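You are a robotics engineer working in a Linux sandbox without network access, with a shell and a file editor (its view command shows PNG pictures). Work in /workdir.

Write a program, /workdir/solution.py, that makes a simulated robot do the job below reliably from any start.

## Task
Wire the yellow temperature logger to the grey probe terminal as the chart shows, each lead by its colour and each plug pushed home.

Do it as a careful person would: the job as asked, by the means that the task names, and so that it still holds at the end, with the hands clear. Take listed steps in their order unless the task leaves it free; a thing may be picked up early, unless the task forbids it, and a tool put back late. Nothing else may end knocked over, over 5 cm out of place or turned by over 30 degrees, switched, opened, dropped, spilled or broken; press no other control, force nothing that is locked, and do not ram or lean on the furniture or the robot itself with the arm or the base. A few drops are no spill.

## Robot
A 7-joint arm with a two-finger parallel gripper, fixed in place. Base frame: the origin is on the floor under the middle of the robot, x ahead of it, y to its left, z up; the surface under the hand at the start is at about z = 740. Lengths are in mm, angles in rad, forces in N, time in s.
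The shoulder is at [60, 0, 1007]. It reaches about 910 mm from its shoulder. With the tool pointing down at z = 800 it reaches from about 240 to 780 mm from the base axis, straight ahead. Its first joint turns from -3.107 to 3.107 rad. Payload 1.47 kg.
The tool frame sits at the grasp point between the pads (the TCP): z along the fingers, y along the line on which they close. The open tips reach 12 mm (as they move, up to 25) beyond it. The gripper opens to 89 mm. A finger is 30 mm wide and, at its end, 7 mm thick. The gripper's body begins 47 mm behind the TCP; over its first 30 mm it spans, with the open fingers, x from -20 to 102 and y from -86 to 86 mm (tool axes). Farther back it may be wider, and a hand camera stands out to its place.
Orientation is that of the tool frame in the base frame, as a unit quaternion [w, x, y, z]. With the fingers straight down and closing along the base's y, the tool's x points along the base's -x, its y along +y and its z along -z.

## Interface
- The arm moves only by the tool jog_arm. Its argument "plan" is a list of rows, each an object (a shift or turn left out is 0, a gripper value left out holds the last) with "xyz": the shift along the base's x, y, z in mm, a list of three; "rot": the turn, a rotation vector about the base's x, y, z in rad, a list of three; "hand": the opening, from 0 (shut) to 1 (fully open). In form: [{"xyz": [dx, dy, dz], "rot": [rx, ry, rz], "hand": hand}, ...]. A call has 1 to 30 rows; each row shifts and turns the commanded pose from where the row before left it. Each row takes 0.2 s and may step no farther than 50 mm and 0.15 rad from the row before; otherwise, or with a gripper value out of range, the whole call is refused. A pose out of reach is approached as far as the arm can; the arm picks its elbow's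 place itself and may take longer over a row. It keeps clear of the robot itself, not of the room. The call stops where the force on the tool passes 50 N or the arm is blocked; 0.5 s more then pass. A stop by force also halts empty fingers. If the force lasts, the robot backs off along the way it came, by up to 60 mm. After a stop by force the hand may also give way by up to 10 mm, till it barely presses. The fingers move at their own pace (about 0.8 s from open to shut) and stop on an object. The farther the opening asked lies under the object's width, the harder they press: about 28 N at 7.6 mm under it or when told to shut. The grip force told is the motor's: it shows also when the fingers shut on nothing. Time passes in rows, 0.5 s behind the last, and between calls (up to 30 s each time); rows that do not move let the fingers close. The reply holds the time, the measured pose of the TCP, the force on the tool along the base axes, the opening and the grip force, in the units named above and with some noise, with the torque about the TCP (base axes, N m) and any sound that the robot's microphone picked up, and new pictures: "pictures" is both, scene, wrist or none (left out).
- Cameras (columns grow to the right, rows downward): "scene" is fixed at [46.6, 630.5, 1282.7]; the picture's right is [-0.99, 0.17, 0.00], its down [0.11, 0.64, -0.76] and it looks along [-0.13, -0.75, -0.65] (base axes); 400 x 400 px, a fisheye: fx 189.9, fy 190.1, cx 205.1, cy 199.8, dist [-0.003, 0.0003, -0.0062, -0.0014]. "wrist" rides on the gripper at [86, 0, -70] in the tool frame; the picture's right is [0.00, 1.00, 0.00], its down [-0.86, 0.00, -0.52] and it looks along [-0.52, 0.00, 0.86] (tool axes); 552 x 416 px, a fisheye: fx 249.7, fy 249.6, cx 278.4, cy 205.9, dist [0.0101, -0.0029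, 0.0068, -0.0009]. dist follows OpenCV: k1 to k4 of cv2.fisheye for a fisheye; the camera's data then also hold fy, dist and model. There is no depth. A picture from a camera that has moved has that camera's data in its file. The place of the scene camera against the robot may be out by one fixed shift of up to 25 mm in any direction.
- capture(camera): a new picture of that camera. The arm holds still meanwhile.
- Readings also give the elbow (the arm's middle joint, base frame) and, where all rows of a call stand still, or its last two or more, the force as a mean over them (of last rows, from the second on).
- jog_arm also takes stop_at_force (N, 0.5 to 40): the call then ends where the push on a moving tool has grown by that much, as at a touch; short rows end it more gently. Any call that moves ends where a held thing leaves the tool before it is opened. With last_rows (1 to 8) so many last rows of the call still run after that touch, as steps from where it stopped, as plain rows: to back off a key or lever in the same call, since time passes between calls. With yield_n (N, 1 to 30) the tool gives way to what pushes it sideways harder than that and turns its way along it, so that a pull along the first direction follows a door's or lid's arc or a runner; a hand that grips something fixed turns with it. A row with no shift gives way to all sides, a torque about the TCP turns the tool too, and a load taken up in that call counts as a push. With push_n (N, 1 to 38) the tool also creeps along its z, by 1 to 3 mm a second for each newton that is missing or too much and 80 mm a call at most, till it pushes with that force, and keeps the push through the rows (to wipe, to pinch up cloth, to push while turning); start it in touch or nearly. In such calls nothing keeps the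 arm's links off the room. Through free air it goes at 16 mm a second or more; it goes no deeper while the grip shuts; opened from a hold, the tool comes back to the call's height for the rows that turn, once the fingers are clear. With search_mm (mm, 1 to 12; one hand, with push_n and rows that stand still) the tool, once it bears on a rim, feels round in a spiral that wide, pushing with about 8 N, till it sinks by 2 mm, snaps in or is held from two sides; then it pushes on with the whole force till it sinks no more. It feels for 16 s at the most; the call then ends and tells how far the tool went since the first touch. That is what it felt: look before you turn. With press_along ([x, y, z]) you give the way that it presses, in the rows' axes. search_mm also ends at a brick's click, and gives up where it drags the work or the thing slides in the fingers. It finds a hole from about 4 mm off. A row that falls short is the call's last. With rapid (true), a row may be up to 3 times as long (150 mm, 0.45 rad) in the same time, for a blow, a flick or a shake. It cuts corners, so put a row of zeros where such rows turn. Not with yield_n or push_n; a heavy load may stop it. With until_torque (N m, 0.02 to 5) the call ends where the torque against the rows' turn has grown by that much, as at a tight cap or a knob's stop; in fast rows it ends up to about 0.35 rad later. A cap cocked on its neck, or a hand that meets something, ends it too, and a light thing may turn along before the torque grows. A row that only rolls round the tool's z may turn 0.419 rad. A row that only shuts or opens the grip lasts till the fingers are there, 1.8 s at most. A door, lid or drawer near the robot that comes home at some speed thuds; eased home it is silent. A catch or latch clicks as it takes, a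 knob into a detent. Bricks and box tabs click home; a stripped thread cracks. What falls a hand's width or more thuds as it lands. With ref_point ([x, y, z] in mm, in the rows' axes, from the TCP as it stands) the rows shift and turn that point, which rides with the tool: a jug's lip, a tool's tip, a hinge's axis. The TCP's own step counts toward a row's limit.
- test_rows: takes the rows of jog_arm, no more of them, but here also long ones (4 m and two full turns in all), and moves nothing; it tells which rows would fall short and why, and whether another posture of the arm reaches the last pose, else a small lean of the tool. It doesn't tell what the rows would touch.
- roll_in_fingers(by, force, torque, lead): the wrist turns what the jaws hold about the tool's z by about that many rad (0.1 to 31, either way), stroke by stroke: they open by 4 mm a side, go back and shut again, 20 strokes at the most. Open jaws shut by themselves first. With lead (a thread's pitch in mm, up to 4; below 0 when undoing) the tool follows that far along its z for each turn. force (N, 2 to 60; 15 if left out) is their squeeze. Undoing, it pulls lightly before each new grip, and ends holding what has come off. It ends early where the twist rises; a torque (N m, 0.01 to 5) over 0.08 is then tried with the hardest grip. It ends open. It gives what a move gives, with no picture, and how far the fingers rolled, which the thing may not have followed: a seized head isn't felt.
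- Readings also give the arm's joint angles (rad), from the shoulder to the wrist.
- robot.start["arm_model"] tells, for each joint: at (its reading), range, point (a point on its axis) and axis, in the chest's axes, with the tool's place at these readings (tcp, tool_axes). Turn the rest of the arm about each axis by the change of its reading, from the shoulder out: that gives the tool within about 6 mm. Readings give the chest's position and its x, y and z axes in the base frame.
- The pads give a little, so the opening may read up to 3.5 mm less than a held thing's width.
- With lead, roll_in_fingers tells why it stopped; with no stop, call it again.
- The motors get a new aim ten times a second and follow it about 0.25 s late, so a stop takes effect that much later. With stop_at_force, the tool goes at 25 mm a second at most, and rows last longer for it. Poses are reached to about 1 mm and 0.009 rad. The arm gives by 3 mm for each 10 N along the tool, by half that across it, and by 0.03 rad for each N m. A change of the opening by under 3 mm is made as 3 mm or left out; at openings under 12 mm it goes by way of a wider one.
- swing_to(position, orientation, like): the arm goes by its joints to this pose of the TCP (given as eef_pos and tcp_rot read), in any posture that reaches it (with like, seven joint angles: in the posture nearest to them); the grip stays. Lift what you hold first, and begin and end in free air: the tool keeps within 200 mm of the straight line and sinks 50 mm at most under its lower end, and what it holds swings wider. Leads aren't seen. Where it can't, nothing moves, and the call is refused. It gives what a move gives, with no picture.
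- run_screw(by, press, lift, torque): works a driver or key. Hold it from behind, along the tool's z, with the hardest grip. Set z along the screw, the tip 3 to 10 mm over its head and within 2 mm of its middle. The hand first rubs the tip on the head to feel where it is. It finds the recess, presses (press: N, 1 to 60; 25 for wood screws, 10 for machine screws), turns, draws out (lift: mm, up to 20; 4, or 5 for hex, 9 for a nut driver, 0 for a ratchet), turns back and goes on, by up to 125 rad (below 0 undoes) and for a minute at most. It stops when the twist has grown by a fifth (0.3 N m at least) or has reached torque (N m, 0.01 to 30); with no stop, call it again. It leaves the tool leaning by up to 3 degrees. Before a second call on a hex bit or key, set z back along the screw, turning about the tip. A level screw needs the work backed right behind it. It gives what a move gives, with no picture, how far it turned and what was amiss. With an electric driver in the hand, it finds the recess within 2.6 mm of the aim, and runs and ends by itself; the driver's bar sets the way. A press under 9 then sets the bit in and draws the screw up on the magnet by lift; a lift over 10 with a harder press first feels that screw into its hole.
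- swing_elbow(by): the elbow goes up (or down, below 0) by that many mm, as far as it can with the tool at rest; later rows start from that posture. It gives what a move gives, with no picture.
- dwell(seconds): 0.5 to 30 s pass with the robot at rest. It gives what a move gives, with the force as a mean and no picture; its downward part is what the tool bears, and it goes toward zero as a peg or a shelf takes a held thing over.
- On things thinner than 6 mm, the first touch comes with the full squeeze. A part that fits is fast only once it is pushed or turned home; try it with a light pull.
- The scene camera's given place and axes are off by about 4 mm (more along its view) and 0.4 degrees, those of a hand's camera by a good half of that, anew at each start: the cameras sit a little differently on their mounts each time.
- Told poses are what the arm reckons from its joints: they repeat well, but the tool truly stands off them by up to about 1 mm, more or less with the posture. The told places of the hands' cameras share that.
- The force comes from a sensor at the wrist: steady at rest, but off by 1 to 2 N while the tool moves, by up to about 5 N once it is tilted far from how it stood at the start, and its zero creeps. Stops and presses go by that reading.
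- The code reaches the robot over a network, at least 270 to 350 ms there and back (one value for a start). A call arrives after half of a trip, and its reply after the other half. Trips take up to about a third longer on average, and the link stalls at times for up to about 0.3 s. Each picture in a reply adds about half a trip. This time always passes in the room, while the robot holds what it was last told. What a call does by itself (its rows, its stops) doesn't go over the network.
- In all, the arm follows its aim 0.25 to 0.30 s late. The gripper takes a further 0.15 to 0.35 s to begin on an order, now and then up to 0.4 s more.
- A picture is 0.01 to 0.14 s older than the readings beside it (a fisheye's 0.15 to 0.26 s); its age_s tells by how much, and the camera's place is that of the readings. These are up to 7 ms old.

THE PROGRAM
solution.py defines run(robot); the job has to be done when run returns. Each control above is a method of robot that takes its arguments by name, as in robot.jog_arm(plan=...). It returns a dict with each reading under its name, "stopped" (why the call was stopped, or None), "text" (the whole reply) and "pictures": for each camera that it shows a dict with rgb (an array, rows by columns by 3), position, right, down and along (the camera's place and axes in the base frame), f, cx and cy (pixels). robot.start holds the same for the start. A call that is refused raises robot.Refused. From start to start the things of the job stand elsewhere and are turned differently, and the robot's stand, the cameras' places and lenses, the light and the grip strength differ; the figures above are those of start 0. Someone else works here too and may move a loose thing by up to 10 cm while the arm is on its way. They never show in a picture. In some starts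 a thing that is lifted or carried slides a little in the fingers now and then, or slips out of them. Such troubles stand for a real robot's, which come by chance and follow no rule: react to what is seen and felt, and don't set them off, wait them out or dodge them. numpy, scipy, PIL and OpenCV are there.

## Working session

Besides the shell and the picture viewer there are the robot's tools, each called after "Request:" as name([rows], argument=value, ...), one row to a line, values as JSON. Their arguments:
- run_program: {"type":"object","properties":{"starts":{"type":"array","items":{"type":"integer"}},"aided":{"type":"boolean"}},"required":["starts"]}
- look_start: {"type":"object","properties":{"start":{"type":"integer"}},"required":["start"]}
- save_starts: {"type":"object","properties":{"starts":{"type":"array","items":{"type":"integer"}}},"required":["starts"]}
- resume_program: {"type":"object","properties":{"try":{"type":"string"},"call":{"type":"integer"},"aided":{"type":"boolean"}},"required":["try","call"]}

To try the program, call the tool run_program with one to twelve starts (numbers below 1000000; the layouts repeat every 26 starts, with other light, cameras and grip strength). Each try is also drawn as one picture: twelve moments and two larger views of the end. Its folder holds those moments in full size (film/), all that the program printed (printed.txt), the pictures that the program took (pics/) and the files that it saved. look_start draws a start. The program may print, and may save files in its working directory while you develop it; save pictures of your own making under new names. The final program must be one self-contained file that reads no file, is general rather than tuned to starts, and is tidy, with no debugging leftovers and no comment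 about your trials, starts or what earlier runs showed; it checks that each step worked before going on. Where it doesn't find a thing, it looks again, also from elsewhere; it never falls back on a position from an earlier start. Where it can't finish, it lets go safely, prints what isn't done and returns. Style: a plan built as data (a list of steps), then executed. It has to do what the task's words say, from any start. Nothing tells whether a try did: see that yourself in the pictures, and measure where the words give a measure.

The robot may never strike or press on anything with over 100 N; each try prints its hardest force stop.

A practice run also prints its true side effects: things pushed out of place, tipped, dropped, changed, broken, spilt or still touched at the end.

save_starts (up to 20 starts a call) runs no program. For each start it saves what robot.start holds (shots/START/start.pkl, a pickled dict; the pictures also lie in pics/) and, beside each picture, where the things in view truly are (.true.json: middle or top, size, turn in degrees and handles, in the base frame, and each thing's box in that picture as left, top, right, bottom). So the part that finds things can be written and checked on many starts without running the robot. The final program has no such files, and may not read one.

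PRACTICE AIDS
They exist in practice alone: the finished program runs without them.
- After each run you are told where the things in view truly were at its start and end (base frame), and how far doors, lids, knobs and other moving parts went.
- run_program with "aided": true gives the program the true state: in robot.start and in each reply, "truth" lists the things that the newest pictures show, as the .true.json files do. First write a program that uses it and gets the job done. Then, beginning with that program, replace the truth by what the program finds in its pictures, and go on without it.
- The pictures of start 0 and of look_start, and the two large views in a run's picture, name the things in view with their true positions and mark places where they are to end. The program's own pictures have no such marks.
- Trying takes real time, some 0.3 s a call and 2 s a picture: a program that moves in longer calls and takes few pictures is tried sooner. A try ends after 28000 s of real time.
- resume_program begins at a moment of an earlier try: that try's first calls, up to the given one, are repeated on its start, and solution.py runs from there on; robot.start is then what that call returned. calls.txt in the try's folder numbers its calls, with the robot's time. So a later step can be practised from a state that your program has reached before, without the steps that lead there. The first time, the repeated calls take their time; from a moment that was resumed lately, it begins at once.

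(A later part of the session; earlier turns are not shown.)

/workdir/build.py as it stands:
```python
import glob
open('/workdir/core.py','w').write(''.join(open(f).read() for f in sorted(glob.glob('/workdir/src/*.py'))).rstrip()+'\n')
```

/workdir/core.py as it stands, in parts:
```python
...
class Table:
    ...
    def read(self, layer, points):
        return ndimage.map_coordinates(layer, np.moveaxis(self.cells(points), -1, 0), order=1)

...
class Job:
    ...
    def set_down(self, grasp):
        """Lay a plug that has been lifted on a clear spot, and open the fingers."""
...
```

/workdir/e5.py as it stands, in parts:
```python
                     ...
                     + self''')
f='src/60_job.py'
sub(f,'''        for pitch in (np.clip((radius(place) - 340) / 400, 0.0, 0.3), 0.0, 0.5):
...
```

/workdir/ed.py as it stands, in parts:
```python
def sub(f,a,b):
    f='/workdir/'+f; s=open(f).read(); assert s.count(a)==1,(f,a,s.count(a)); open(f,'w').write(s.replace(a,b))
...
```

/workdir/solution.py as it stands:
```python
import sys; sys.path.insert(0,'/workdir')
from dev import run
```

```bash
cd /workdir && sed -n 1000,1446p core.py
```

```text
            for turn, pitch in [(0, pitch) for pitch in PITCHES[:3]] + [(np.pi, 0)]:
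                pose = fingertips_at(place + shift, yaw + turn, pitch, FINGER_HALF_WIDTH, 0.0)
                if table.read(table.open_top, place[None]).all() and self.admits(pose, opening):
                    yield Grasp(pose, opening, plug, cost + 100 * pitch + 40 * turn), place, yaw, leash
                    break

    def drags(self, plug, colour):
        """Ways to draw a plug elsewhere for the sake of a lead: the best few for each hold."""
        table = self.table
        room = table.room_without(plug)
        anchors = [self.socket(end) for end in self.ends if end.plugged and end.colour == plug.colour]
        snags = np.max([share * (other != plug.colour) * (40 if other in self.loose else 200)
                        for other, share in zip(COLOURS, table.shares)], axis=0) + 2000 * (table.open_top == 0)
        veers, lengths = zone(np.linspace(-3, 3, 21), range(50, 211, 20)).T
        turns = 0.45 * np.sin(2 * veers)
        grasps = []
        for hold, place, yaw, leash in self.holds(plug):
            moves = -lengths[:, None] * heading(yaw + veers)
            if leash:
                places, yaws = trail(plug.place, place, moves, leash)
            else:
                yaws = yaw + turns
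                places = plug.place + moves + (plug.place - place) @ heading(yaw) * (heading(yaws) - heading(yaw))
            costs = (60 + hold.cost + 300 * max(0.5 - plug.score, 0) + 0.15 * lengths
                     + (70 * veers ** 2 if leash else 45 * np.abs(veers))
                     + table.read(snags, np.linspace(place + 0 * moves, place + 1.1 * moves, 80)).max(axis=0)
                     + self.landing_costs(plug, places, yaws, room, colour))
            drags = ((replace(hold, cost=costs[k], drag_to=hold.pose + [*moves[k], turns[k], 0, 0]),
                      fingertips_at(places[k], yaws[k], 0.2, GRIP_AHEAD + 15, GRIP_BELOW)) for k in np.argsort(costs))
            grasps += itertools.islice(
                (grasp for grasp, next_grip in drags
                 if all(apart(grasp.drag_to, anchor) < CORD_LENGTH - leash for anchor in anchors)
                 and table.covers(grasp.drag_to) and self.admits(grasp.drag_to, 25) and self.admits(next_grip, 40)), 3)
        return grasps

    def resting_pose(self, grasp):
        """A pose that lays a held plug on a roomy spot between where it was and where it is to go."""
        table, yaw = self.table, self.table.frame.yaw
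        spots = np.array([table.point(right, front, PLUG_RADIUS)
                          for right in range(-200, 450, 10) for front in range(120, 260, 10)])
        space = table.read(table.room_without(grasp.plug), placed(zone([-25, -3, 20], [0]), spots, np.array(yaw)))
        costs = 5 * np.maximum(35 - space.min(axis=1), 0) + 0.3 * np.linalg.norm(spots - grasp.plug.place, axis=1)
        for end in self.ends:
            if end.plugged and end.colour == grasp.plug.colour:
                costs += 3 * np.maximum(np.linalg.norm(spots - self.socket(end), axis=1) - CORD_REACH, 0)
        poses = (fingertips_at(spot, yaw, grasp.pose[4], GRIP_AHEAD, GRIP_BELOW) for spot in spots[np.argsort(costs)])
        return next((pose for pose in poses if self.admits(pose, 30)), grasp.pose)


# ---------------------------------------------------------------- the job

LOOK_HEIGHT, CARRY_HEIGHT = 135.0, 75.0
AROUND_PLUG, PINCH = 2 * PLUG_RADIUS + 8, 1.4
IN_MOUTH = 4.2

# Approaches to a socket: the plug's supposed droop, whether to feel round for the hole, and the depth that will do.
APPROACHES = [(0.0, False, 5.5), (0.3, True, 7.0), (0.12, True, 7.0), (-0.15, True, 7.0), (0.0, True, 5.5)]

# Places to look at, to the right of and in front of the logger's middle.
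SURVEY = [(-190, 60), (0, 95), (190, 95), (390, 90)]
WIDER_SURVEY = [(-200, -30), (-150, 220), (100, 220), (350, 220), (470, 20)]


class Job:
    """The steps of the plan. Each raises Trouble unless it has seen or felt that it worked."""

    def __init__(self, robot):
        self.arm = Arm(robot)
        self.scene = Scene()
        self.views = []
        self.side = np.sign(self.arm.pose[3] - bearing(self.arm.pose))
        self.start_view = View(robot.start["pictures"]["wrist"])
        self.tried = []

    # ------------------------------------------------------------ looking

    def look_back(self, position, lean, toward):
        """A picture with the camera on the robot's side of the hand, which looks outward."""
        around = np.clip(self.side * (toward - bearing(position)) + np.pi, 2.0, 2.45)
        self.arm.go(leaning(position, bearing(position) + self.side * around, lean, toward))
        self.views.append(self.arm.look())
        return self.views[-1]

    def look_down(self, place, yaw):
        """A picture from over a place on the table, or from as near as the arm gets, painted into the map."""
        arm, scene = self.arm, self.scene
        yaw = bearing(place) + np.clip(wrap(yaw - bearing(place)), -2.6, 2.6)
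        pitches = (np.clip((radius(place) - 340) / 400, 0, 0.3), 0, 0.5)
        poses = []
        for short, pitch in itertools.product(range(0, 200, 25), pitches):
            position = np.append(place[:2], scene.table.z + LOOK_HEIGHT) - (55 + 65 * pitch) * heading(yaw)
            pose = np.array([*position - short * heading(bearing(place)), yaw, pitch, 0.0])
            too_far = scene.overreach(np.concatenate(hand_solids(pose, FULL_OPENING))) + 25
            poses.append(shifted(pose, -max(too_far, 0) * scene.boxes["terminal"].right))
        with suppress(Trouble):
            arm.swing(next(filter(reachable, poses), poses[0]))
        if arm.opening < FULL_OPENING - 3:
            arm.grip(FULL_OPENING)
        view = arm.look()
        scene.table.paint(view, hand_solids(arm.pose, arm.opening) + scene.solids())
        return view

    def survey(self, spots):
        table = self.scene.table
        places = [table.point(*spot) for spot in spots]
        if np.linalg.norm(places[0] - self.arm.pose[:3]) > np.linalg.norm(places[-1] - self.arm.pose[:3]):
            places.reverse()
        return [self.look_down(place, table.frame.yaw) for place in places]

    def fit_boxes(self, table_z=ROUGH_TABLE_Z, table_doubt=10.0):
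        """Place the sockets and the camera's mount by all pictures so far."""
        boxes = self.scene.boxes
        for window in ((16, 36), (6, 10), (3, 3)):
            sightings = [(view, name, index, sight_socket(view, boxes[name], index, window))
                         for view in self.views for name in boxes for index in range(6)]
            sightings = [sighting for sighting in sightings if sighting[3] is not None]
            if len({(name, index) for view, name, index, _ in sightings if view in self.views[-4:]}) < 9:
                raise Trouble("the last pictures show too few of the sockets")
            mount, error = adjust(boxes, sightings, table_z, table_doubt)
            for view in self.views:
                view.remount(mount)
        if error > 0.6:
            raise Trouble("the pictures disagree about the sockets")
        self.arm.mount = mount

    # ------------------------------------------------------------ steps

    def find_logger(self, attempt):
        near = None if attempt else spot_logger(self.start_view)
        for turn in (0.0, -0.7, 0.7, -1.4, 1.4):
            if near is None:
                near = spot_logger(self.look_back(SHOULDER + 380 * heading(turn) + 40 * UP, 0.1, turn))
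        if near is None:
            raise Trouble("nothing yellow is in view")
        for short, z in ((230, 960), (150, 900)):
            view = self.look_back(np.append(near[:2], z) - short * heading(bearing(near)), 0.25, bearing(near))
            near = spot_logger(view)
            if near is None:
                break
            logger = find_socket_row(view, near, yellow=True)
            if logger is not None:
                self.scene.boxes["logger"] = logger
                return
        raise Trouble("the logger's sockets were not found")

    def find_terminal(self, attempt):
        boxes = self.scene.boxes
        logger, front, above = boxes["logger"], 70 + 25 * attempt, 115 + 10 * attempt
        self.views = self.views[-1:]
        self.look_back(logger.world(0, front, above), 0.35, logger.yaw)
        view = self.look_back(logger.world(270, front, above), 0.35, logger.yaw)
        terminal = find_socket_row(view, logger.world(300, 0), yellow=False, along=logger.right)
        if terminal is None:
            raise Trouble("the terminal's sockets were not found")
        boxes["terminal"] = terminal
        self.fit_boxes()

    def read_wiring(self, attempt):
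        logger, terminal = self.scene.boxes["logger"], self.scene.boxes["terminal"]
        clearing = logger.world(120, 190, 200)
        if attempt:
            self.arm.go(np.array([*clearing, self.arm.pose[3], 0, 0]))
        view = self.look_back(logger.world((200, 130, 250)[attempt % 3], 10, 285), 0.55, logger.yaw)
        self.arm.go(np.array([*clearing, self.arm.pose[3], 0, 0]))
        self.arm.swing(np.array([*clearing, logger.yaw, 0, 0]))
        colours, words = read_chart(view, logger, terminal)
        self.arm.swing(np.array([*terminal.world(-15 * attempt, 60, 95), terminal.yaw, 0.3, 0]))
        sockets, likeness = match_words(words, read_labels(self.arm.look(), terminal))
        if np.any(likeness.argmax(axis=1) != sockets) or likeness[range(6), sockets].min() < 0.45:
            raise Trouble("the chart's words do not match the terminal's labels")
        self.scene.ends = [End(colour, box, int(index))
                           for channel, (colour, socket) in enumerate(zip(colours, sockets))
                           for box, index in (("logger", channel), ("terminal", socket))]

    def map_table(self, attempt):
        logger = self.scene.boxes["logger"]
        self.scene.table = table = Table(logger, logger.middle[2] - SOCKET_HEIGHT)
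        self.views += self.survey(SURVEY)
        self.fit_boxes()
        room = table.room_without()
        spots = [table.point(right, front) for right in range(-100, 400, 10) for front in range(130, 260, 10)]
        spot = spots[np.argmax(table.read(room, np.array(spots)))]
        pose = fingertips_at(spot, logger.yaw, 0.0, FINGER_HALF_WIDTH, 0.0)
        self.arm.go(shifted(pose, 90 * UP), opening=2 * PLUG_RADIUS)
        self.arm.go(shifted(pose, 24 * UP), step=20)
        touched = not self.arm.move(shifted(pose, -16 * UP), step=0.8, stop_at_force=2.5)
        height = self.arm.pose[2] - FINGER_TIP
        self.rise()
        if not touched or height > table.z + 14:
            raise Trouble("the table was not felt where it should be")
        self.fit_boxes(height, 0.15)
        table.z = height
        table.forget()

    def wire_one_end(self, attempt):
        """Put one more plug into its socket, first drawing plugs clear where need be."""
        for _ in range(12):
            grasp = self.choose_grasp()
            self.tried.append(grasp)
            try:
                if grasp.end is None:
                    self.tug(grasp)
                    continue
                self.pick(grasp)
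                self.carry(grasp)
                self.insert(grasp)
                self.tried.pop()
                return
            except Trouble:
                self.set_down(grasp)
                raise
            finally:
                self.scene.table.forget()
                self.rise()
        raise Trouble("no plug came free")

    def inspect(self, attempt):
        """Look at every socket, and put right what is amiss."""
        scene = self.scene
        for (name, box), half in itertools.product(scene.boxes.items(), (0, 1)):
            view = self.look_down(box.world((3 * half - 1.5) * box.pitch, 60 + 8 * (attempt % 3)), box.yaw)
            for end in scene.ends:
                if end.box == name and end.index // 3 == half:
                    coloured = shows_colour(view, scene.socket(end), box.yaw, end.colour)
                    covered = sight_socket(view, box, end.index, (3, 3)) is None
                    end.plugged &= coloured or covered
                    end.home = coloured and covered and not stands_proud(view, box, end.index)
        amiss = [end for end in scene.ends if not end.home]
        for end in amiss:
            if end.plugged:
                self.press_again(end)
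            else:
                self.wire_one_end(attempt)
        if amiss:
            raise Trouble(f"{amiss[0]} did not look right")

    def stand_back(self, attempt):
        logger = self.scene.boxes["logger"]
        self.rise()
        self.arm.swing(np.array([*logger.world(120, 220, 200), logger.yaw, 0, 0]))

    # ------------------------------------------------------------ choosing

    def best_grasp(self):
        scene = self.scene
        best, lowest = None, np.inf
        for patience, colour in sorted((scene.patience(colour), colour) for colour in scene.loose):
            for grasp in scene.grasps(colour) if patience < lowest else ():
                price = patience + grasp.cost + 60 * sum(map(grasp.repeats, self.tried))
                if price < lowest:
                    best, lowest = grasp, price
        if best is None:
            raise Trouble("no loose plug is in reach")
        return best

    def choose_grasp(self):
        """The best grasp, confirmed by a picture from straight above it."""
        scene = self.scene
        for spots in (SURVEY, WIDER_SURVEY):
            self.survey(spots)
            scene.loose = {colour: scene.loose_plugs(colour) for colour in COLOURS if scene.open_ends(colour)}
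            wanted = [colour for colour in scene.loose if len(scene.open_ends(colour)) == 1] or scene.loose
            if all(len(scene.loose[colour]) == len(scene.open_ends(colour)) for colour in wanted):
                break
        looked = []
        for _ in range(12):
            grasp = self.best_grasp()
            colour = grasp.plug.colour
            if any(apart(grasp.pose, seen.pose) < 30 and seen.plug.colour == colour for seen in looked):
                return grasp
            looked.append(grasp)
            self.look_down(grasp.pose[:3] + 4 * heading(grasp.pose[3]), grasp.pose[3])
            scene.loose[colour] = scene.loose_plugs(colour)
        raise Trouble("no plug stands up to a closer look")

    # ------------------------------------------------------------ handling

    def rise(self):
        """Go straight up, and shed a cord that has caught on the fingers."""
        arm = self.arm
        low, high = arm.pose, np.array([*arm.pose[:2], self.scene.table.z + LOOK_HEIGHT, *arm.pose[3:]])
        for opening, shift in ((45, 25), (8, -25), (25, 0)):
            if arm.pose[2] > high[2] - 5 or arm.move(high, step=6, stop_at_force=5):
                return
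            arm.move(shifted(low, 5 * UP), step=6, stop_at_force=5)
            arm.grip(opening)
            high[:2] = (low[:3] + shift * heading(low[3]))[:2]
        raise Stuck("a cord has caught on the fingers")

    def lower_onto(self, grasp, beyond, leeway):
        """Set the open fingers down at a grasp; they may meet something up to `leeway` above it."""
        arm = self.arm
        arm.go(np.array([*grasp.pose[:2], arm.pose[2], *grasp.pose[3:]]), opening=grasp.opening)
        arm.go(shifted(grasp.pose, 55 * UP), step=20)
        if not arm.move(shifted(grasp.pose, 7 * UP), step=4, stop_at_force=4):
            raise Trouble("the fingers came down on something")
        for _ in range(2):
            if arm.move(shifted(grasp.pose, -beyond * UP), step=0.7, stop_at_force=2.5):
                return
            if arm.pose[2] < grasp.pose[2] + leeway:
                arm.move(shifted(arm.pose, 0.6 * UP))
                return
        raise Trouble("the fingers came down on a cord")

    def pick(self, grasp):
        arm = self.arm
        self.lower_onto(grasp, 0.0, max(4 - 6 * grasp.pose[4], 1.8))
        grasp.raised = arm.pose[2] - grasp.pose[2]
        arm.grip(0.0)
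        if abs(arm.opening - 2 * PLUG_RADIUS) > 2:
            raise Trouble(f"the fingers closed to {arm.opening} mm, not on a plug alone")

    def tug(self, grasp):
        """Draw a lead back along the table, giving way where it comes taut, and let go of it."""
        arm = self.arm
        self.lower_onto(grasp, 3.0, 2.5)
        arm.grip(PINCH)
        if not PINCH + 0.3 < arm.opening < 2 * PLUG_RADIUS + 2:
            raise Trouble(f"the fingers closed to {arm.opening} mm, not on a lead")
        lifted = shifted(arm.pose, 15 * UP)
        if not arm.move(lifted, shifted(grasp.drag_to, 15 * UP), step=8, stop_at_force=3):
            arm.move(arm.pose + (lifted - arm.pose) * 25 / max(apart(lifted, arm.pose), 25), step=5)
        arm.move(np.array([*arm.pose[:2], grasp.pose[2] + 3, *arm.pose[3:]]), step=2, stop_at_force=2.5)
        arm.grip(max(20.0, arm.opening + 8))

    def carry(self, grasp):
        """Draw the plug out backward, lift it and bring it in front of its socket."""
        arm, logger = self.arm, self.scene.boxes["logger"]
        lifted = shifted(arm.pose, 6 * UP)
        drawn = shifted(lifted, -20 * heading(grasp.pose[3]))
        raised = shifted(drawn, (CARRY_HEIGHT - PLUG_RADIUS - 6) * UP)
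        outside = shifted(raised, -max(80 - logger.local(raised[:3])[1], 0) * logger.inward)
        staging = shifted(self.scene.seat(grasp, 45), (CARRY_HEIGHT - SOCKET_HEIGHT) * UP)
        arm.go(lifted, drawn, raised, outside, staging, step=20, turn=0.12, stop_at_force=7)
        if arm.opening < 2 * PLUG_RADIUS - 2:
            raise Trouble("the plug slipped out")
        nose = self.scene.socket(grasp.end) + (arm.pose - self.scene.seat(grasp, 0))[:3]
        if not shows_colour(arm.look(), nose, arm.pose[3], grasp.end.colour):
            raise Trouble(f"the plug in the fingers does not look {grasp.end.colour}")

    def start_pin(self, grasp, droop, feel):
        """Put the pin to its socket and press as hard as the grip allows. Returns how deep it went."""
        arm, scene = self.arm, self.scene
        socket, inward = scene.socket(grasp.end), scene.boxes[grasp.end.box].inward

        def depth():
            return PIN if "snap" in arm.sounds else (arm.pose - scene.seat(grasp, PIN, droop))[:3] @ inward

        arm.go(scene.seat(grasp, PIN + 12, droop), step=5, stop_at_force=8)
        arm.move(scene.seat(grasp, PIN + 8, droop), step=3, stop_at_force=8)
        arm.push(inward, 25, 4)
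        arm.press(inward, 10, socket, yield_n=1)
        if feel and depth() < IN_MOUTH:
            arm.press(inward, 10, socket, search_mm=5)
        if IN_MOUTH <= depth() < PIN:
            arm.press(inward, 18, socket, yield_n=1)
        arm.ease(inward)
        if arm.opening < 2 * PLUG_RADIUS - 2:
            raise Trouble("the plug slipped out")
        return depth()

    def insert(self, grasp):
        """Start the pin, allowing for a plug that sits askew in the fingers, and if need be go on from behind."""
        arm, end = self.arm, grasp.end
        arm.sounds = ""
        for droop, feel, enough in APPROACHES:
            if self.start_pin(grasp, droop, feel) > enough:
                break
            arm.move(shifted(arm.pose, -16 * self.scene.boxes[end.box].inward), step=2, stop_at_force=18)
        else:
            raise Trouble("the pin did not find the socket")
        end.plugged = True
        arm.grip(AROUND_PLUG)
        if "snap" not in arm.sounds:
            self.press_from_behind(end)
        end.home = "snap" in arm.sounds

    def press_from_behind(self, end):
        """Press a started plug home with the fingers forked over its boot."""
        arm, box, socket = self.arm, self.scene.boxes[end.box], self.scene.socket(end)
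        pose = self.scene.fork_pose(end)
        arm.go(pose, step=8, turn=0.08)
        arm.go(pose)
        arm.grip(1.22 * PLUG_RADIUS * box.scale)
        end.plugged = arm.push(box.inward, FORK_GAP + 9, 5)
        for force in (22, 30, 38, 38):
            if end.plugged and "snap" not in arm.sounds:
                arm.press(box.inward, force, socket - PLUG_BODY * box.inward, yield_n=1)
                end.plugged = (arm.pose - pose)[:3] @ box.inward < FORK_GAP + 9
        arm.ease(box.inward)
        arm.move(shifted(arm.pose, -5 * box.inward), step=3)
        arm.grip(AROUND_PLUG)
        if not end.plugged:
            raise Trouble(f"{end} is not there")

    def press_again(self, end):
        arm = self.arm
        around = shifted(self.scene.fork_pose(end), 30 * self.scene.boxes[end.box].inward)
        arm.swing(shifted(around, 65 * UP))
        arm.grip(AROUND_PLUG)
        arm.sounds = ""
        try:
            arm.go(around, step=5, stop_at_force=5)
            self.press_from_behind(end)
        finally:
            self.rise()

    def set_down(self, grasp):
        """Lay a plug that has been lifted on a clear spot, and open the fingers."""
        arm = self.arm
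        if grasp.end and arm.reply["grip_force"] > 10 and arm.opening > 2 and arm.pose[2] > grasp.pose[2] + 10:
            rest = self.scene.resting_pose(grasp)
            clear = shifted(arm.pose, -25 * heading(arm.pose[3]))
            above = shifted(rest, (CARRY_HEIGHT - PLUG_RADIUS) * UP)
            if not arm.move(clear, np.array([*clear[:2], above[2], *clear[3:]]), above, step=10, stop_at_force=8):
                rest = np.array([*arm.pose[:2], rest[2], *arm.pose[3:]])
            arm.move(shifted(rest, 2 * UP), step=4, stop_at_force=3)
        arm.grip(max(grasp.opening, arm.opening + 6))


def perform(robot, name, step, attempts):
    for attempt in range(attempts):
        try:
            return step(attempt)
        except (Trouble, robot.Refused) as trouble:
            print(f"{name}: {trouble}")
    raise Stuck(f"could not {name}")


def run(robot):
    job = Job(robot)
    plan = [("find the logger", job.find_logger, 3),
            ("find the probe terminal", job.find_terminal, 4),
            ("read the chart", job.read_wiring, 3),
            ("map the table", job.map_table, 3),
            *[(f"plug in end {number} of 12", job.wire_one_end, 20) for number in range(1, 13)],
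            ("inspect the wiring", job.inspect, 5),
            ("stand back", job.stand_back, 2)]
    try:
        for step in plan:
            perform(robot, *step)
        print("All six leads are wired as the chart shows.")
    except Stuck as reason:
        print(f"Not done: {reason}.")
        for end in job.scene.ends:
            if not end.home:
                print(f"Not home: {end}.")
```

```bash
cd /workdir && cat ed.py | head -20 && python3 - <<'E'
from ed import sub
sub('src/60_job.py','''            except Trouble:
                self.set_down(grasp)''','''            except (Trouble, self.arm.robot.Refused):
                self.set_down(grasp)''')
E
python3 build.py && awk 'length>120' core.py; python3 -m pyflakes core.py 2>/dev/null; python3 - <<'E'
import ast,re
src=open('/workdir/core.py').read()
t=ast.parse(src)
names=set()
for n in ast.walk(t):
    if isinstance(n,(ast.FunctionDef,ast.ClassDef)): names.add(n.name)
for n in t.body:
    if isinstance(n,ast.Assign):
        for x in ast.walk(n.targets[0]):
            if isinstance(x,ast.Name): names.add(x.id)
    if isinstance(n,(ast.Import,ast.ImportFrom)):
        for a in n.names: names.add(a.asname or a.name)
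print([n for n in names if len(re.findall(r'\b'+n+r'\b',src))<2])
print(re.findall(r'open\(|np\.load|pickle|imwrite|sys\.',src))
E
cp core.py solution.py; cp core.py core_031.py; grep -n "Refused" solution.py
```

```text
def sub(f,a,b):
    f='/workdir/'+f; s=open(f).read(); assert s.count(a)==1,(f,a,s.count(a)); open(f,'w').write(s.replace(a,b))
def between(f,a,b,new):
    f='/workdir/'+f; s=open(f).read(); i=s.index(a); j=s.index(b,i) if b else len(s); open(f,'w').write(s[:i]+new+s[j:])
['__str__']
[]
483:        except self.robot.Refused:
1208:            except (Trouble, self.arm.robot.Refused):
1424:        except (Trouble, robot.Refused) as trouble:
```

Request:
run_program(starts=[188,189,190,191,192,193,194,195,196,197,198,199])

```text
start 188: the program ran to its end; ended at 1444 s after 595 calls; force stops 0; side effects: none; picture: runs/031_start188/film.png
truly, at the start (base frame, mm): blue lead middle [214.0, 419.0, 742.0]; blue plug middle [285.0, 521.0, 746.0], turned 163.0 degrees; blue plug middle [328.0, 501.0, 745.0], turned 118.0 degrees; white lead middle [441.0, 312.0, 740.0]; white plug middle [531.0, 414.0, 745.0], turned -49.0 degrees; white plug middle [567.0, 377.0, 745.0], turned -47.0 degrees; green lead middle [122.0, 550.0, 741.0]; green plug middle [180.0, 679.0, 745.0], turned -38.0 degrees; green plug middle [221.0, 645.0, 745.0], turned -39.0 degrees; red lead middle [487.0, 189.0, 740.0]; red plug middle [536.0, 288.0, 745.0], turned -70.0 degrees; red plug middle [632.0, 265.0, 745.0], turned -62.0 degrees; orange lead middle [175.0, 573.0, 742.0]; orange plug middle [289.0, 654.0, 745.0], turned -63.0 degrees; orange plug middle [311.0, 606.0, 745.0], turned -70.0 degrees; black lead middle [297.0, 321.0,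 740.0]
truly, at the end (base frame, mm): blue lead middle [318.0, 531.0, 762.0]; blue plug middle [268.0, 716.0, 782.0], turned -47.0 degrees; blue plug middle [501.0, 468.0, 782.0], turned 133.0 degrees; white lead middle [314.0, 524.0, 765.0]; white plug middle [473.0, 497.0, 782.0], turned -47.0 degrees; white plug middle [295.0, 686.0, 782.0], turned -46.0 degrees; green lead middle [399.0, 482.0, 787.0]; green plug middle [556.0, 409.0, 782.0], turned -47.0 degrees; green plug middle [323.0, 656.0, 782.0], turned -46.0 degrees; red lead middle [416.0, 452.0, 768.0]; red plug middle [583.0, 379.0, 782.0], turned -47.0 degrees; red plug middle [351.0, 627.0, 782.0], turned -46.0 degrees; orange lead middle [434.0, 431.0, 778.0]; orange plug middle [612.0, 350.0, 782.0], turned -48.0 degrees; orange plug middle [378.0, 598.0, 782.0], turned -47.0 degrees; black lead middle [375.0, 416.0, 754.0]
All six leads are wired as the chart shows.

start 189: the program ran to its end; ended at 1168 s after 477 calls; force stops 0; side effects: none; picture: runs/031_start189/film.png
truly, at the start (base frame, mm): blue lead middle [441.0, -114.0, 744.0]; blue plug middle [550.0, -202.0, 748.0], turned -151.0 degrees; blue plug middle [493.0, -245.0, 748.0], turned -142.0 degrees; white lead middle [266.0, -213.0, 745.0]; white plug middle [339.0, -338.0, 748.0], turned -172.0 degrees; white plug middle [286.0, -339.0, 748.0], turned -144.0 degrees; green lead middle [697.0, 46.0, 744.0]; green plug middle [847.0, -16.0, 748.0], turned -115.0 degrees; red lead middle [208.0, -348.0, 745.0]; red plug middle [266.0, -454.0, 748.0], turned -115.0 degrees; red plug middle [221.0, -487.0, 748.0], turned 176.0 degrees; orange lead middle [523.0, -67.0, 744.0]; orange plug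 middle [631.0, -127.0, 748.0], turned -153.0 degrees; orange plug middle [633.0, -158.0, 748.0], turned -109.0 degrees; black lead middle [319.0, -251.0, 744.0]; black plug middle [454.0, -284.0, 748.0], turned -114.0 degrees
truly, at the end (base frame, mm): blue lead middle [510.0, -173.0, 760.0]; blue plug middle [693.0, -101.0, 783.0], turned -128.0 degrees; blue plug middle [483.0, -366.0, 783.0], turned -129.0 degrees; white lead middle [519.0, -178.0, 762.0]; white plug middle [507.0, -336.0, 783.0], turned -129.0 degrees; white plug middle [669.0, -131.0, 783.0], turned -128.0 degrees; green lead middle [476.0, -243.0, 775.0]; green plug middle [435.0, -427.0, 783.0], turned -129.0 degrees; green plug middle [645.0, -162.0, 783.0], turned -128.0 degrees; red lead middle [442.0, -265.0, 771.0]; red plug middle [412.0, -457.0, 783.0], turned -129.0 degrees; red plug middle [621.0, -192.0, 783.0], turned -128.0 degrees; orange lead middle [425.0, -289.0, 768.0]; orange plug middle [388.0, -488.0, 783.0], turned -129.0 degrees; orange plug middle [598.0, -222.0, 783.0], turned -128.0 degrees; black lead middle [414.0, -253.0, 758.0]
All six leads are wired as the chart shows.

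start 190: the program ran to its end; ended at 1400 s after 560 calls; force stops 0; side effects: none; picture: runs/031_start190/film.png
truly, at the start (base frame, mm): blue lead middle [401.0, 31.0, 748.0]; blue plug middle [484.0, 141.0, 746.0], turned -59.0 degrees; blue plug middle [502.0, 90.0, 746.0], turned -22.0 degrees; white lead middle [259.0, -62.0, 740.0]; white plug middle [403.0, -44.0, 746.0], turned -127.0 degrees; white plug middle [374.0, -132.0, 746.0], turned -97.0 degrees; green lead middle [426.0, 384.0, 742.0]; green plug middle [575.0, 430.0, 746.0], turned -89.0 degrees; green plug middle [548.0, 328.0, 746.0], turned -86.0 degrees; red lead middle [370.0, -215.0, 742.0]; red plug middle [503.0, -187.0, 746.0], turned -85.0 degrees; red plug middle [505.0, -285.0, 746.0], turned -113.0 degrees; orange lead middle [358.0, 259.0, 742.0]; orange plug middle [455.0, 280.0, 746.0], turned -115.0 degrees; orange plug middle [516.0, 220.0, 746.0], turned -119.0 degrees; black lead middle [406.0, 14.0, 743.0]
truly, at the end (base frame, mm): blue lead middle [487.0, 127.0, 761.0]; blue plug middle [574.0, 301.0, 783.0], turned -89.0 degrees; blue plug middle [575.0, -39.0, 783.0], turned -90.0 degrees; white lead middle [465.0, 120.0, 779.0]; white plug middle [575.0, 1.0, 783.0], turned -90.0 degrees; white plug middle [574.0, 261.0, 783.0], turned -90.0 degrees; green lead middle [491.0, 51.0, 772.0]; green plug middle [576.0, -119.0, 783.0], turned -90.0 degrees; green plug middle [574.0, 221.0, 783.0], turned -89.0 degrees; red lead middle [492.0, 10.0, 767.0]; red plug middle [576.0, -159.0, 783.0], turned -90.0 degrees; red plug middle [574.0, 181.0, 783.0], turned -90.0 degrees; orange lead middle [477.0, -22.0, 766.0]; orange plug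 middle [576.0, -199.0, 783.0], turned -90.0 degrees; orange plug middle [574.0, 141.0, 783.0], turned -89.0 degrees; black lead middle [449.0, 4.0, 757.0]
All six leads are wired as the chart shows.

start 191: the program ran to its end; ended at 1264 s after 536 calls; force stops 0; side effects: none; picture: runs/031_start191/film.png
truly, at the start (base frame, mm): blue lead middle [121.0, 511.0, 750.0]; blue plug middle [174.0, 602.0, 753.0], turned -86.0 degrees; blue plug middle [249.0, 597.0, 753.0], turned -61.0 degrees; white lead middle [295.0, 279.0, 750.0]; white plug middle [382.0, 372.0, 753.0], turned -52.0 degrees; white plug middle [411.0, 366.0, 753.0], turned -53.0 degrees; green lead middle [-32.0, 588.0, 749.0]; green plug middle [49.0, 721.0, 753.0], turned -36.0 degrees; green plug middle [52.0, 666.0, 753.0], turned -34.0 degrees; red lead middle [483.0, 171.0, 740.0]; red plug middle [438.0, 307.0, 753.0], turned -2.0 degrees; red plug middle [588.0, 293.0, 754.0], turned -16.0 degrees; orange lead middle [61.0, 555.0, 749.0]; orange plug middle [92.0, 649.0, 753.0], turned -75.0 degrees; orange plug middle [203.0, 641.0, 753.0], turned -66.0 degrees; black lead middle [204.0, 270.0, 749.0]
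truly, at the end (base frame, mm): blue lead middle [196.0, 530.0, 765.0]; blue plug middle [136.0, 717.0, 790.0], turned -43.0 degrees; blue plug middle [385.0, 486.0, 790.0], turned -44.0 degrees; white lead middle [197.0, 533.0, 770.0]; white plug middle [356.0, 513.0, 790.0], turned -43.0 degrees; white plug middle [166.0, 691.0, 790.0], turned -43.0 degrees; green lead middle [264.0, 487.0, 784.0]; green plug middle [443.0, 432.0, 790.0], turned -43.0 degrees; green plug middle [196.0, 664.0, 790.0], turned -42.0 degrees; red lead middle [297.0, 466.0, 776.0]; red plug middle [472.0, 405.0, 790.0], turned -43.0 degrees; red plug middle [225.0, 637.0, 790.0], turned -43.0 degrees; orange lead middle [307.0, 425.0, 776.0]; orange plug middle [502.0, 377.0, 790.0], turned -43.0 degrees; orange plug middle [254.0, 609.0, 790.0], turned -43.0 degrees; black lead middle [272.0, 422.0, 762.0]
All six leads are wired as the chart shows.

start 192: the program ran to its end; ended at 1101 s after 458 calls; force stops 0; side effects: none; picture: runs/031_start192/film.png
truly, at the start (base frame, mm): blue lead middle [322.0, 195.0, 734.0]; blue plug middle [452.0, 216.0, 739.0], turned -98.0 degrees; blue plug middle [463.0, 158.0, 739.0], turned -89.0 degrees; white lead middle [427.0, 13.0, 737.0]; white plug middle [564.0, 33.0, 739.0], turned -94.0 degrees; white plug middle [560.0, -19.0, 739.0], turned -94.0 degrees; green lead middle [429.0, 526.0, 734.0]; green plug middle [565.0, 572.0, 739.0], turned -88.0 degrees; green plug middle [552.0, 541.0, 739.0], turned -55.0 degrees; red lead middle [356.0, -101.0, 734.0]; red plug middle [445.0, -7.0, 739.0], turned -67.0 degrees; red plug middle [507.0, -69.0, 739.0], turned -68.0 degrees; orange lead middle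 [423.0, 359.0, 734.0]; orange plug middle [542.0, 409.0, 739.0], turned -78.0 degrees; orange plug middle [567.0, 378.0, 739.0], turned -77.0 degrees; black lead middle [375.0, 43.0, 734.0]
truly, at the end (base frame, mm): blue lead middle [496.0, 233.0, 754.0]; blue plug middle [577.0, 419.0, 774.0], turned -83.0 degrees; blue plug middle [613.0, 83.0, 774.0], turned -84.0 degrees; white lead middle [509.0, 236.0, 753.0]; white plug middle [609.0, 121.0, 774.0], turned -84.0 degrees; white plug middle [582.0, 381.0, 774.0], turned -84.0 degrees; green lead middle [514.0, 167.0, 763.0]; green plug middle [621.0, 6.0, 774.0], turned -84.0 degrees; green plug middle [586.0, 343.0, 774.0], turned -84.0 degrees; red lead middle [507.0, 125.0, 754.0]; red plug middle [590.0, 304.0, 774.0], turned -84.0 degrees; red plug middle [625.0, -33.0, 774.0], turned -84.0 degrees; orange lead middle [533.0, 89.0, 761.0]; orange plug middle [629.0, -71.0, 774.0], turned -85.0 degrees; orange plug middle [594.0, 265.0, 774.0], turned -83.0 degrees; black lead middle [482.0, 123.0, 747.0]
All six leads are wired as the chart shows.

start 193: the program ran to its end; ended at 2383 s after 1090 calls; force stops 0; side effects: none; picture: runs/031_start193/film.png
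truly, at the start (base frame, mm): blue lead middle [532.0, 79.0, 739.0]; blue plug middle [643.0, 185.0, 742.0], turned -61.0 degrees; blue plug middle [642.0, 125.0, 741.0], turned -36.0 degrees; white lead middle [463.0, -60.0, 740.0]; white plug middle [569.0, -96.0, 745.0], turned -98.0 degrees; white plug middle [571.0, -140.0, 742.0], turned -137.0 degrees; green lead middle [536.0, 365.0, 737.0]; green plug middle [672.0, 405.0, 742.0], turned -98.0 degrees; green plug middle [669.0, 348.0, 742.0], turned -72.0 degrees; red lead middle [588.0, -175.0, 737.0]; red plug middle [698.0, -87.0, 742.0], turned -91.0 degrees; red plug middle [697.0, -139.0, 742.0], turned -91.0 degrees; orange lead middle [537.0, 147.0, 737.0]; orange plug middle [658.0, 240.0, 742.0], turned -65.0 degrees; orange plug middle [611.0, 207.0, 742.0], turned -6.0 degrees; black lead middle [567.0, -32.0, 738.0]
truly, at the end (base frame, mm): blue lead middle [608.0, 115.0, 772.0]; blue plug middle [698.0, 298.0, 778.0], turned -86.0 degrees; white lead middle [609.0, 96.0, 764.0]; white plug middle [572.0, 32.0, 753.0], turned 71.0 degrees; white plug middle [701.0, 258.0, 778.0], turned -86.0 degrees; green lead middle [626.0, 45.0, 761.0]; green plug middle [704.0, 218.0, 778.0], turned -85.0 degrees; red lead middle [641.0, -3.0, 760.0]; red plug middle [706.0, 178.0, 778.0], turned -86.0 degrees; orange lead middle [639.0, -34.0, 763.0]; orange plug middle [709.0, 139.0, 778.0], turned -86.0 degrees; black lead middle [600.0, -1.0, 767.0]; black plug middle [712.0, 99.0, 778.0], turned -86.0 degrees; medium fountain tier middle [612.0, 533.0, 750.0], turned -86.0 degrees; large fountain tier middle [457.0, 522.0, 751.0], turned -86.0 degrees; fountain auger middle [730.0, 566.0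, 836.0], turned -86.0 degrees
plug in end 6 of 12: the plug in the fingers does not look white
plug in end 8 of 12: the fingers came down on a cord
plug in end 8 of 12: the fingers came down on a cord
plug in end 8 of 12: the fingers came down on a cord
plug in end 8 of 12: the fingers came down on something
plug in end 8 of 12: the fingers came down on something
plug in end 12 of 12: no loose plug is in reach
plug in end 12 of 12: no loose plug is in reach
plug in end 12 of 12: no loose plug is in reach
plug in end 12 of 12: no loose plug is in reach
plug in end 12 of 12: no loose plug is in reach
plug in end 12 of 12: no loose plug is in reach
plug in end 12 of 12: no loose plug is in reach
plug in end 12 of 12: no loose plug is in reach
plug in end 12 of 12: no loose plug is in reach
plug in end 12 of 12: no loose plug is in reach
plug in end 12 of 12: no loose plug is in reach
plug in end 12 of 12: no loose plug is in reach
plug in end 12 of 12: no loose plug is in reach
plug in end 12 of 12: no loose plug is in reach
plug in end 12 of 12: no loose plug is in reach
plug in end 12 of 12: no loose plug is in reach
plug in end 12 of 12: no loose plug is in reach
plug in end 12 of 12: no loose plug is in reach
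plug in end 12 of 12: no loose plug is in reach
plug in end 12 of 12: no loose plug is in reach
Not done: could not plug in end 12 of 12.
Not home: the white plug in socket 1 of the terminal.

start 194: the program ran to its end; ended at 1358 s after 573 calls; force stops 0; side effects: none; picture: runs/031_start194/film.png
truly, at the start (base frame, mm): blue lead middle [214.0, 397.0, 745.0]; blue plug middle [338.0, 476.0, 748.0], turned -44.0 degrees; blue plug middle [289.0, 483.0, 748.0], turned -30.0 degrees; white lead middle [260.0, 209.0, 746.0]; white plug middle [324.0, 323.0, 748.0], turned -44.0 degrees; white plug middle [383.0, 290.0, 748.0], turned -57.0 degrees; green lead middle [-22.0, 557.0, 744.0]; green plug middle [45.0, 672.0, 748.0], turned -31.0 degrees; green plug middle [82.0, 638.0, 748.0], turned -81.0 degrees; red lead middle [351.0, 200.0, 744.0]; red plug middle [468.0, 306.0, 748.0], turned -61.0 degrees; red plug middle [478.0, 203.0, 748.0], turned -57.0 degrees; orange lead middle [92.0, 497.0, 744.0]; orange plug middle [223.0, 567.0, 748.0], turned -29.0 degrees; orange plug middle [190.0, 539.0, 748.0], turned -58.0 degrees; black lead middle [280.0, 391.0, 744.0]
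truly, at the end (base frame, mm): blue lead middle [265.0, 489.0, 769.0]; blue plug middle [443.0, 439.0, 783.0], turned -43.0 degrees; blue plug middle [192.0, 664.0, 783.0], turned -41.0 degrees; white lead middle [238.0, 465.0, 763.0]; white plug middle [220.0, 639.0, 783.0], turned -42.0 degrees; white plug middle [415.0, 464.0, 783.0], turned -42.0 degrees; green lead middle [305.0, 431.0, 774.0]; green plug middle [500.0, 388.0, 783.0], turned -42.0 degrees; green plug middle [248.0, 613.0, 783.0], turned -42.0 degrees; red lead middle [346.0, 411.0, 767.0]; red plug middle [528.0, 363.0, 783.0], turned -42.0 degrees; red plug middle [277.0, 588.0, 783.0], turned -42.0 degrees; orange lead middle [373.0, 388.0, 771.0]; orange plug middle [557.0, 338.0, 783.0], turned -43.0 degrees; orange plug middle [305.0, 563.0, 783.0], turned -41.0 degrees; black lead middle [313.0, 387.0, 759.0]
All six leads are wired as the chart shows.

start 195: the program ran to its end; ended at 2389 s after 1016 calls; force stops 0; side effects: none; picture: runs/031_start195/film.png
truly, at the start (base frame, mm): blue lead middle [207.0, 441.0, 751.0]; blue plug middle [283.0, 535.0, 756.0], turned -71.0 degrees; blue plug middle [345.0, 509.0, 756.0], turned -44.0 degrees; white lead middle [333.0, 243.0, 751.0]; white plug middle [420.0, 354.0, 756.0], turned -50.0 degrees; white plug middle [431.0, 332.0, 756.0], turned -39.0 degrees; green lead middle [74.0, 408.0, 752.0]; green plug middle [119.0, 542.0, 755.0], turned -31.0 degrees; green plug middle [161.0, 514.0, 756.0], turned -34.0 degrees; red lead middle [442.0, 128.0, 751.0]; red plug middle [442.0, 261.0, 756.0], turned -33.0 degrees; red plug middle [572.0, 227.0, 756.0], turned -37.0 degrees; orange lead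 middle [91.0, 491.0, 751.0]; orange plug middle [159.0, 614.0, 756.0], turned -40.0 degrees; orange plug middle [199.0, 580.0, 756.0], turned -40.0 degrees; black lead middle [165.0, 315.0, 751.0]
truly, at the end (base frame, mm): blue lead middle [259.0, 494.0, 785.0]; blue plug middle [186.0, 681.0, 792.0], turned -41.0 degrees; blue plug middle [442.0, 459.0, 792.0], turned -41.0 degrees; white lead middle [253.0, 501.0, 777.0]; white plug middle [412.0, 485.0, 792.0], turned -41.0 degrees; white plug middle [216.0, 655.0, 792.0], turned -41.0 degrees; green lead middle [312.0, 440.0, 774.0]; green plug middle [246.0, 630.0, 792.0], turned -41.0 degrees; green plug middle [502.0, 407.0, 792.0], turned -41.0 degrees; red lead middle [348.0, 430.0, 777.0]; red plug middle [532.0, 381.0, 792.0], turned -41.0 degrees; red plug middle [276.0, 603.0, 792.0], turned -40.0 degrees; orange lead middle [362.0, 401.0, 774.0]; orange plug middle [562.0, 355.0, 792.0], turned -41.0 degrees; orange plug middle [306.0, 577.0, 792.0], turned -40.0 degrees; black lead middle [318.0, 400.0, 764.0]
truly, parts that move: burger press lever turns from 0 (shut) to 80 (open) degrees: 80 at the start, 80 to 80 on the way, 80 at the end
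All six leads are wired as the chart shows.

start 196: the program ran to its end; ended at 1917 s after 746 calls; force stops 0; side effects: none; picture: runs/031_start196/film.png
truly, at the start (base frame, mm): blue lead middle [426.0, 290.0, 744.0]; blue plug middle [558.0, 337.0, 749.0], turned -83.0 degrees; blue plug middle [564.0, 286.0, 749.0], turned -84.0 degrees; white lead middle [411.0, -34.0, 744.0]; white plug middle [412.0, 116.0, 749.0], turned -28.0 degrees; white plug middle [538.0, 53.0, 749.0], turned -36.0 degrees; green lead middle [339.0, 422.0, 746.0]; green plug middle [420.0, 528.0, 749.0], turned -59.0 degrees; green plug middle [472.0, 486.0, 749.0], turned -51.0 degrees; red lead middle [498.0, -126.0, 744.0]; red plug middle [632.0, -56.0, 749.0], turned -64.0 degrees; red plug middle [627.0, -120.0, 749.0], turned -74.0 degrees; orange lead middle [349.0, 395.0, 745.0]; orange plug middle [484.0, 427.0, 749.0], turned -90.0 degrees; orange plug middle [489.0, 371.0, 749.0], turned -85.0 degrees; black lead middle [378.0, 196.0, 744.0]
truly, at the end (base frame, mm): blue lead middle [476.0, 301.0, 762.0]; blue plug middle [556.0, 488.0, 785.0], turned -83.0 degrees; blue plug middle [595.0, 150.0, 785.0], turned -84.0 degrees; white lead middle [477.0, 306.0, 771.0]; white plug middle [590.0, 190.0, 785.0], turned -84.0 degrees; white plug middle [560.0, 448.0, 785.0], turned -83.0 degrees; green lead middle [494.0, 237.0, 770.0]; green plug middle [604.0, 71.0, 785.0], turned -84.0 degrees; green plug middle [565.0, 408.0, 785.0], turned -83.0 degrees; red lead middle [512.0, 192.0, 779.0]; red plug middle [609.0, 31.0, 785.0], turned -84.0 degrees; red plug middle [570.0, 369.0, 785.0], turned -83.0 degrees; orange lead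 middle [490.0, 151.0, 771.0]; orange plug middle [574.0, 329.0, 785.0], turned -83.0 degrees; orange plug middle [613.0, -9.0, 785.0], turned -84.0 degrees; black lead middle [463.0, 184.0, 757.0]
plug in end 10 of 12: the pin did not find the socket
All six leads are wired as the chart shows.

start 197: the program ran to its end; ended at 1534 s after 602 calls; force stops 0; side effects: none; picture: runs/031_start197/film.png
truly, at the start (base frame, mm): blue lead middle [266.0, 454.0, 736.0]; blue plug middle [396.0, 507.0, 739.0], turned -81.0 degrees; blue plug middle [406.0, 456.0, 739.0], turned -79.0 degrees; white lead middle [359.0, 149.0, 733.0]; white plug middle [364.0, 284.0, 739.0], turned -48.0 degrees; white plug middle [485.0, 244.0, 739.0], turned -34.0 degrees; green lead middle [221.0, 619.0, 735.0]; green plug middle [260.0, 766.0, 739.0], turned -16.0 degrees; green plug middle [286.0, 723.0, 739.0], turned -22.0 degrees; red lead middle [529.0, 115.0, 735.0]; red plug middle [629.0, 209.0, 739.0], turned -44.0 degrees; red plug middle [648.0, 182.0, 739.0], turned -57.0 degrees; orange lead middle [235.0, 444.0, 736.0]; orange plug middle [277.0, 578.0, 739.0], turned -32.0 degrees; orange plug middle [319.0, 554.0, 740.0], turned -25.0 degrees; black lead middle [331.0, 255.0, 735.0]
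truly, at the end (base frame, mm): blue lead middle [331.0, 456.0, 754.0]; blue plug middle [279.0, 641.0, 776.0], turned -44.0 degrees; blue plug middle [523.0, 405.0, 776.0], turned -45.0 degrees; white lead middle [346.0, 448.0, 758.0]; white plug middle [495.0, 433.0, 776.0], turned -44.0 degrees; white plug middle [308.0, 613.0, 776.0], turned -44.0 degrees; green lead middle [391.0, 400.0, 773.0]; green plug middle [581.0, 350.0, 776.0], turned -44.0 degrees; green plug middle [335.0, 584.0, 776.0], turned -43.0 degrees; red lead middle [426.0, 375.0, 757.0]; red plug middle [610.0, 322.0, 776.0], turned -45.0 degrees; red plug middle [365.0, 558.0, 776.0], turned -44.0 degrees; orange lead middle [457.0, 352.0, 758.0]; orange plug middle [638.0, 295.0, 776.0], turned -44.0 degrees; orange plug middle [394.0, 530.0, 776.0], turned -43.0 degrees; black lead middle [397.0, 347.0, 754.0]
All six leads are wired as the chart shows.

start 198: the program ran to its end; ended at 1582 s after 630 calls; force stops 0; side effects: none; picture: runs/031_start198/film.png
truly, at the start (base frame, mm): blue lead middle [378.0, 274.0, 741.0]; blue plug middle [479.0, 225.0, 744.0], turned -85.0 degrees; blue plug middle [513.0, 247.0, 744.0], turned -76.0 degrees; white lead middle [397.0, 57.0, 740.0]; white plug middle [513.0, 34.0, 744.0], turned -121.0 degrees; white plug middle [537.0, 8.0, 744.0], turned -97.0 degrees; green lead middle [337.0, 512.0, 740.0]; green plug middle [473.0, 554.0, 744.0], turned -73.0 degrees; green plug middle [455.0, 420.0, 744.0], turned -111.0 degrees; red lead middle [328.0, -14.0, 740.0]; red plug middle [479.0, -59.0, 744.0], turned -126.0 degrees; red plug middle [399.0, -117.0, 744.0], turned -134.0 degrees; orange lead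 middle [409.0, 394.0, 740.0]; orange plug middle [536.0, 388.0, 744.0], turned -88.0 degrees; orange plug middle [550.0, 372.0, 744.0], turned -102.0 degrees; black lead middle [389.0, 130.0, 741.0]
truly, at the end (base frame, mm): blue lead middle [497.0, 248.0, 777.0]; blue plug middle [596.0, 85.0, 779.0], turned -86.0 degrees; blue plug middle [571.0, 421.0, 778.0], turned -84.0 degrees; white lead middle [500.0, 226.0, 769.0]; white plug middle [594.0, 122.0, 778.0], turned 95.0 degrees; white plug middle [574.0, 383.0, 778.0], turned -85.0 degrees; green lead middle [506.0, 171.0, 764.0]; green plug middle [602.0, 9.0, 779.0], turned -86.0 degrees; green plug middle [576.0, 346.0, 779.0], turned -85.0 degrees; red lead middle [504.0, 130.0, 771.0]; red plug middle [605.0, -28.0, 779.0], turned -87.0 degrees; red plug middle [580.0, 308.0, 779.0], turned -85.0 degrees; orange lead middle [507.0, 101.0, 769.0]; orange plug middle [608.0, -66.0, 779.0], turned -86.0 degrees; orange plug middle [583.0, 270.0, 779.0], turned -86.0 degrees; black lead middle [486.0, 136.0, 753.0]
plug in end 12 of 12: the blue plug in socket 1 of the logger is not there
plug in end 12 of 12: the fingers came down on a cord
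All six leads are wired as the chart shows.

start 199: the program ran to its end; ended at 1148 s after 453 calls; force stops 0; side effects: none; picture: runs/031_start199/film.png
truly, at the start (base frame, mm): blue lead middle [335.0, 96.0, 741.0]; blue plug middle [434.0, 207.0, 743.0], turned -49.0 degrees; blue plug middle [441.0, 167.0, 744.0], turned -42.0 degrees; white lead middle [338.0, -20.0, 742.0]; white plug middle [438.0, -51.0, 743.0], turned -139.0 degrees; white plug middle [483.0, -65.0, 745.0], turned -116.0 degrees; green lead middle [452.0, 520.0, 740.0]; green plug middle [582.0, 512.0, 743.0], turned -116.0 degrees; green plug middle [577.0, 438.0, 743.0], turned -117.0 degrees; red lead middle [353.0, -133.0, 741.0]; red plug middle [493.0, -165.0, 743.0], turned -127.0 degrees; red plug middle [467.0, -124.0, 743.0], turned -65.0 degrees; orange lead middle [352.0, 380.0, 739.0]; orange plug middle [475.0, 396.0, 743.0], turned -98.0 degrees; orange plug middle [499.0, 338.0, 743.0], turned -104.0 degrees; black lead middle [353.0, 100.0, 740.0]
truly, at the end (base frame, mm): blue lead middle [482.0, 211.0, 765.0]; blue plug middle [534.0, 389.0, 780.0], turned 97.0 degrees; blue plug middle [574.0, 51.0, 780.0], turned 96.0 degrees; white lead middle [473.0, 217.0, 770.0]; white plug middle [539.0, 349.0, 780.0], turned 97.0 degrees; white plug middle [570.0, 92.0, 780.0], turned -83.0 degrees; green lead middle [472.0, 132.0, 773.0]; green plug middle [584.0, -29.0, 780.0], turned -84.0 degrees; green plug middle [544.0, 309.0, 780.0], turned -83.0 degrees; red lead middle [466.0, 88.0, 765.0]; red plug middle [548.0, 269.0, 780.0], turned -83.0 degrees; red plug middle [589.0, -69.0, 780.0], turned -83.0 degrees; orange lead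 middle [490.0, 51.0, 769.0]; orange plug middle [594.0, -109.0, 780.0], turned -84.0 degrees; orange plug middle [553.0, 228.0, 780.0], turned -83.0 degrees; black lead middle [441.0, 84.0, 754.0]
All six leads are wired as the chart shows.
```

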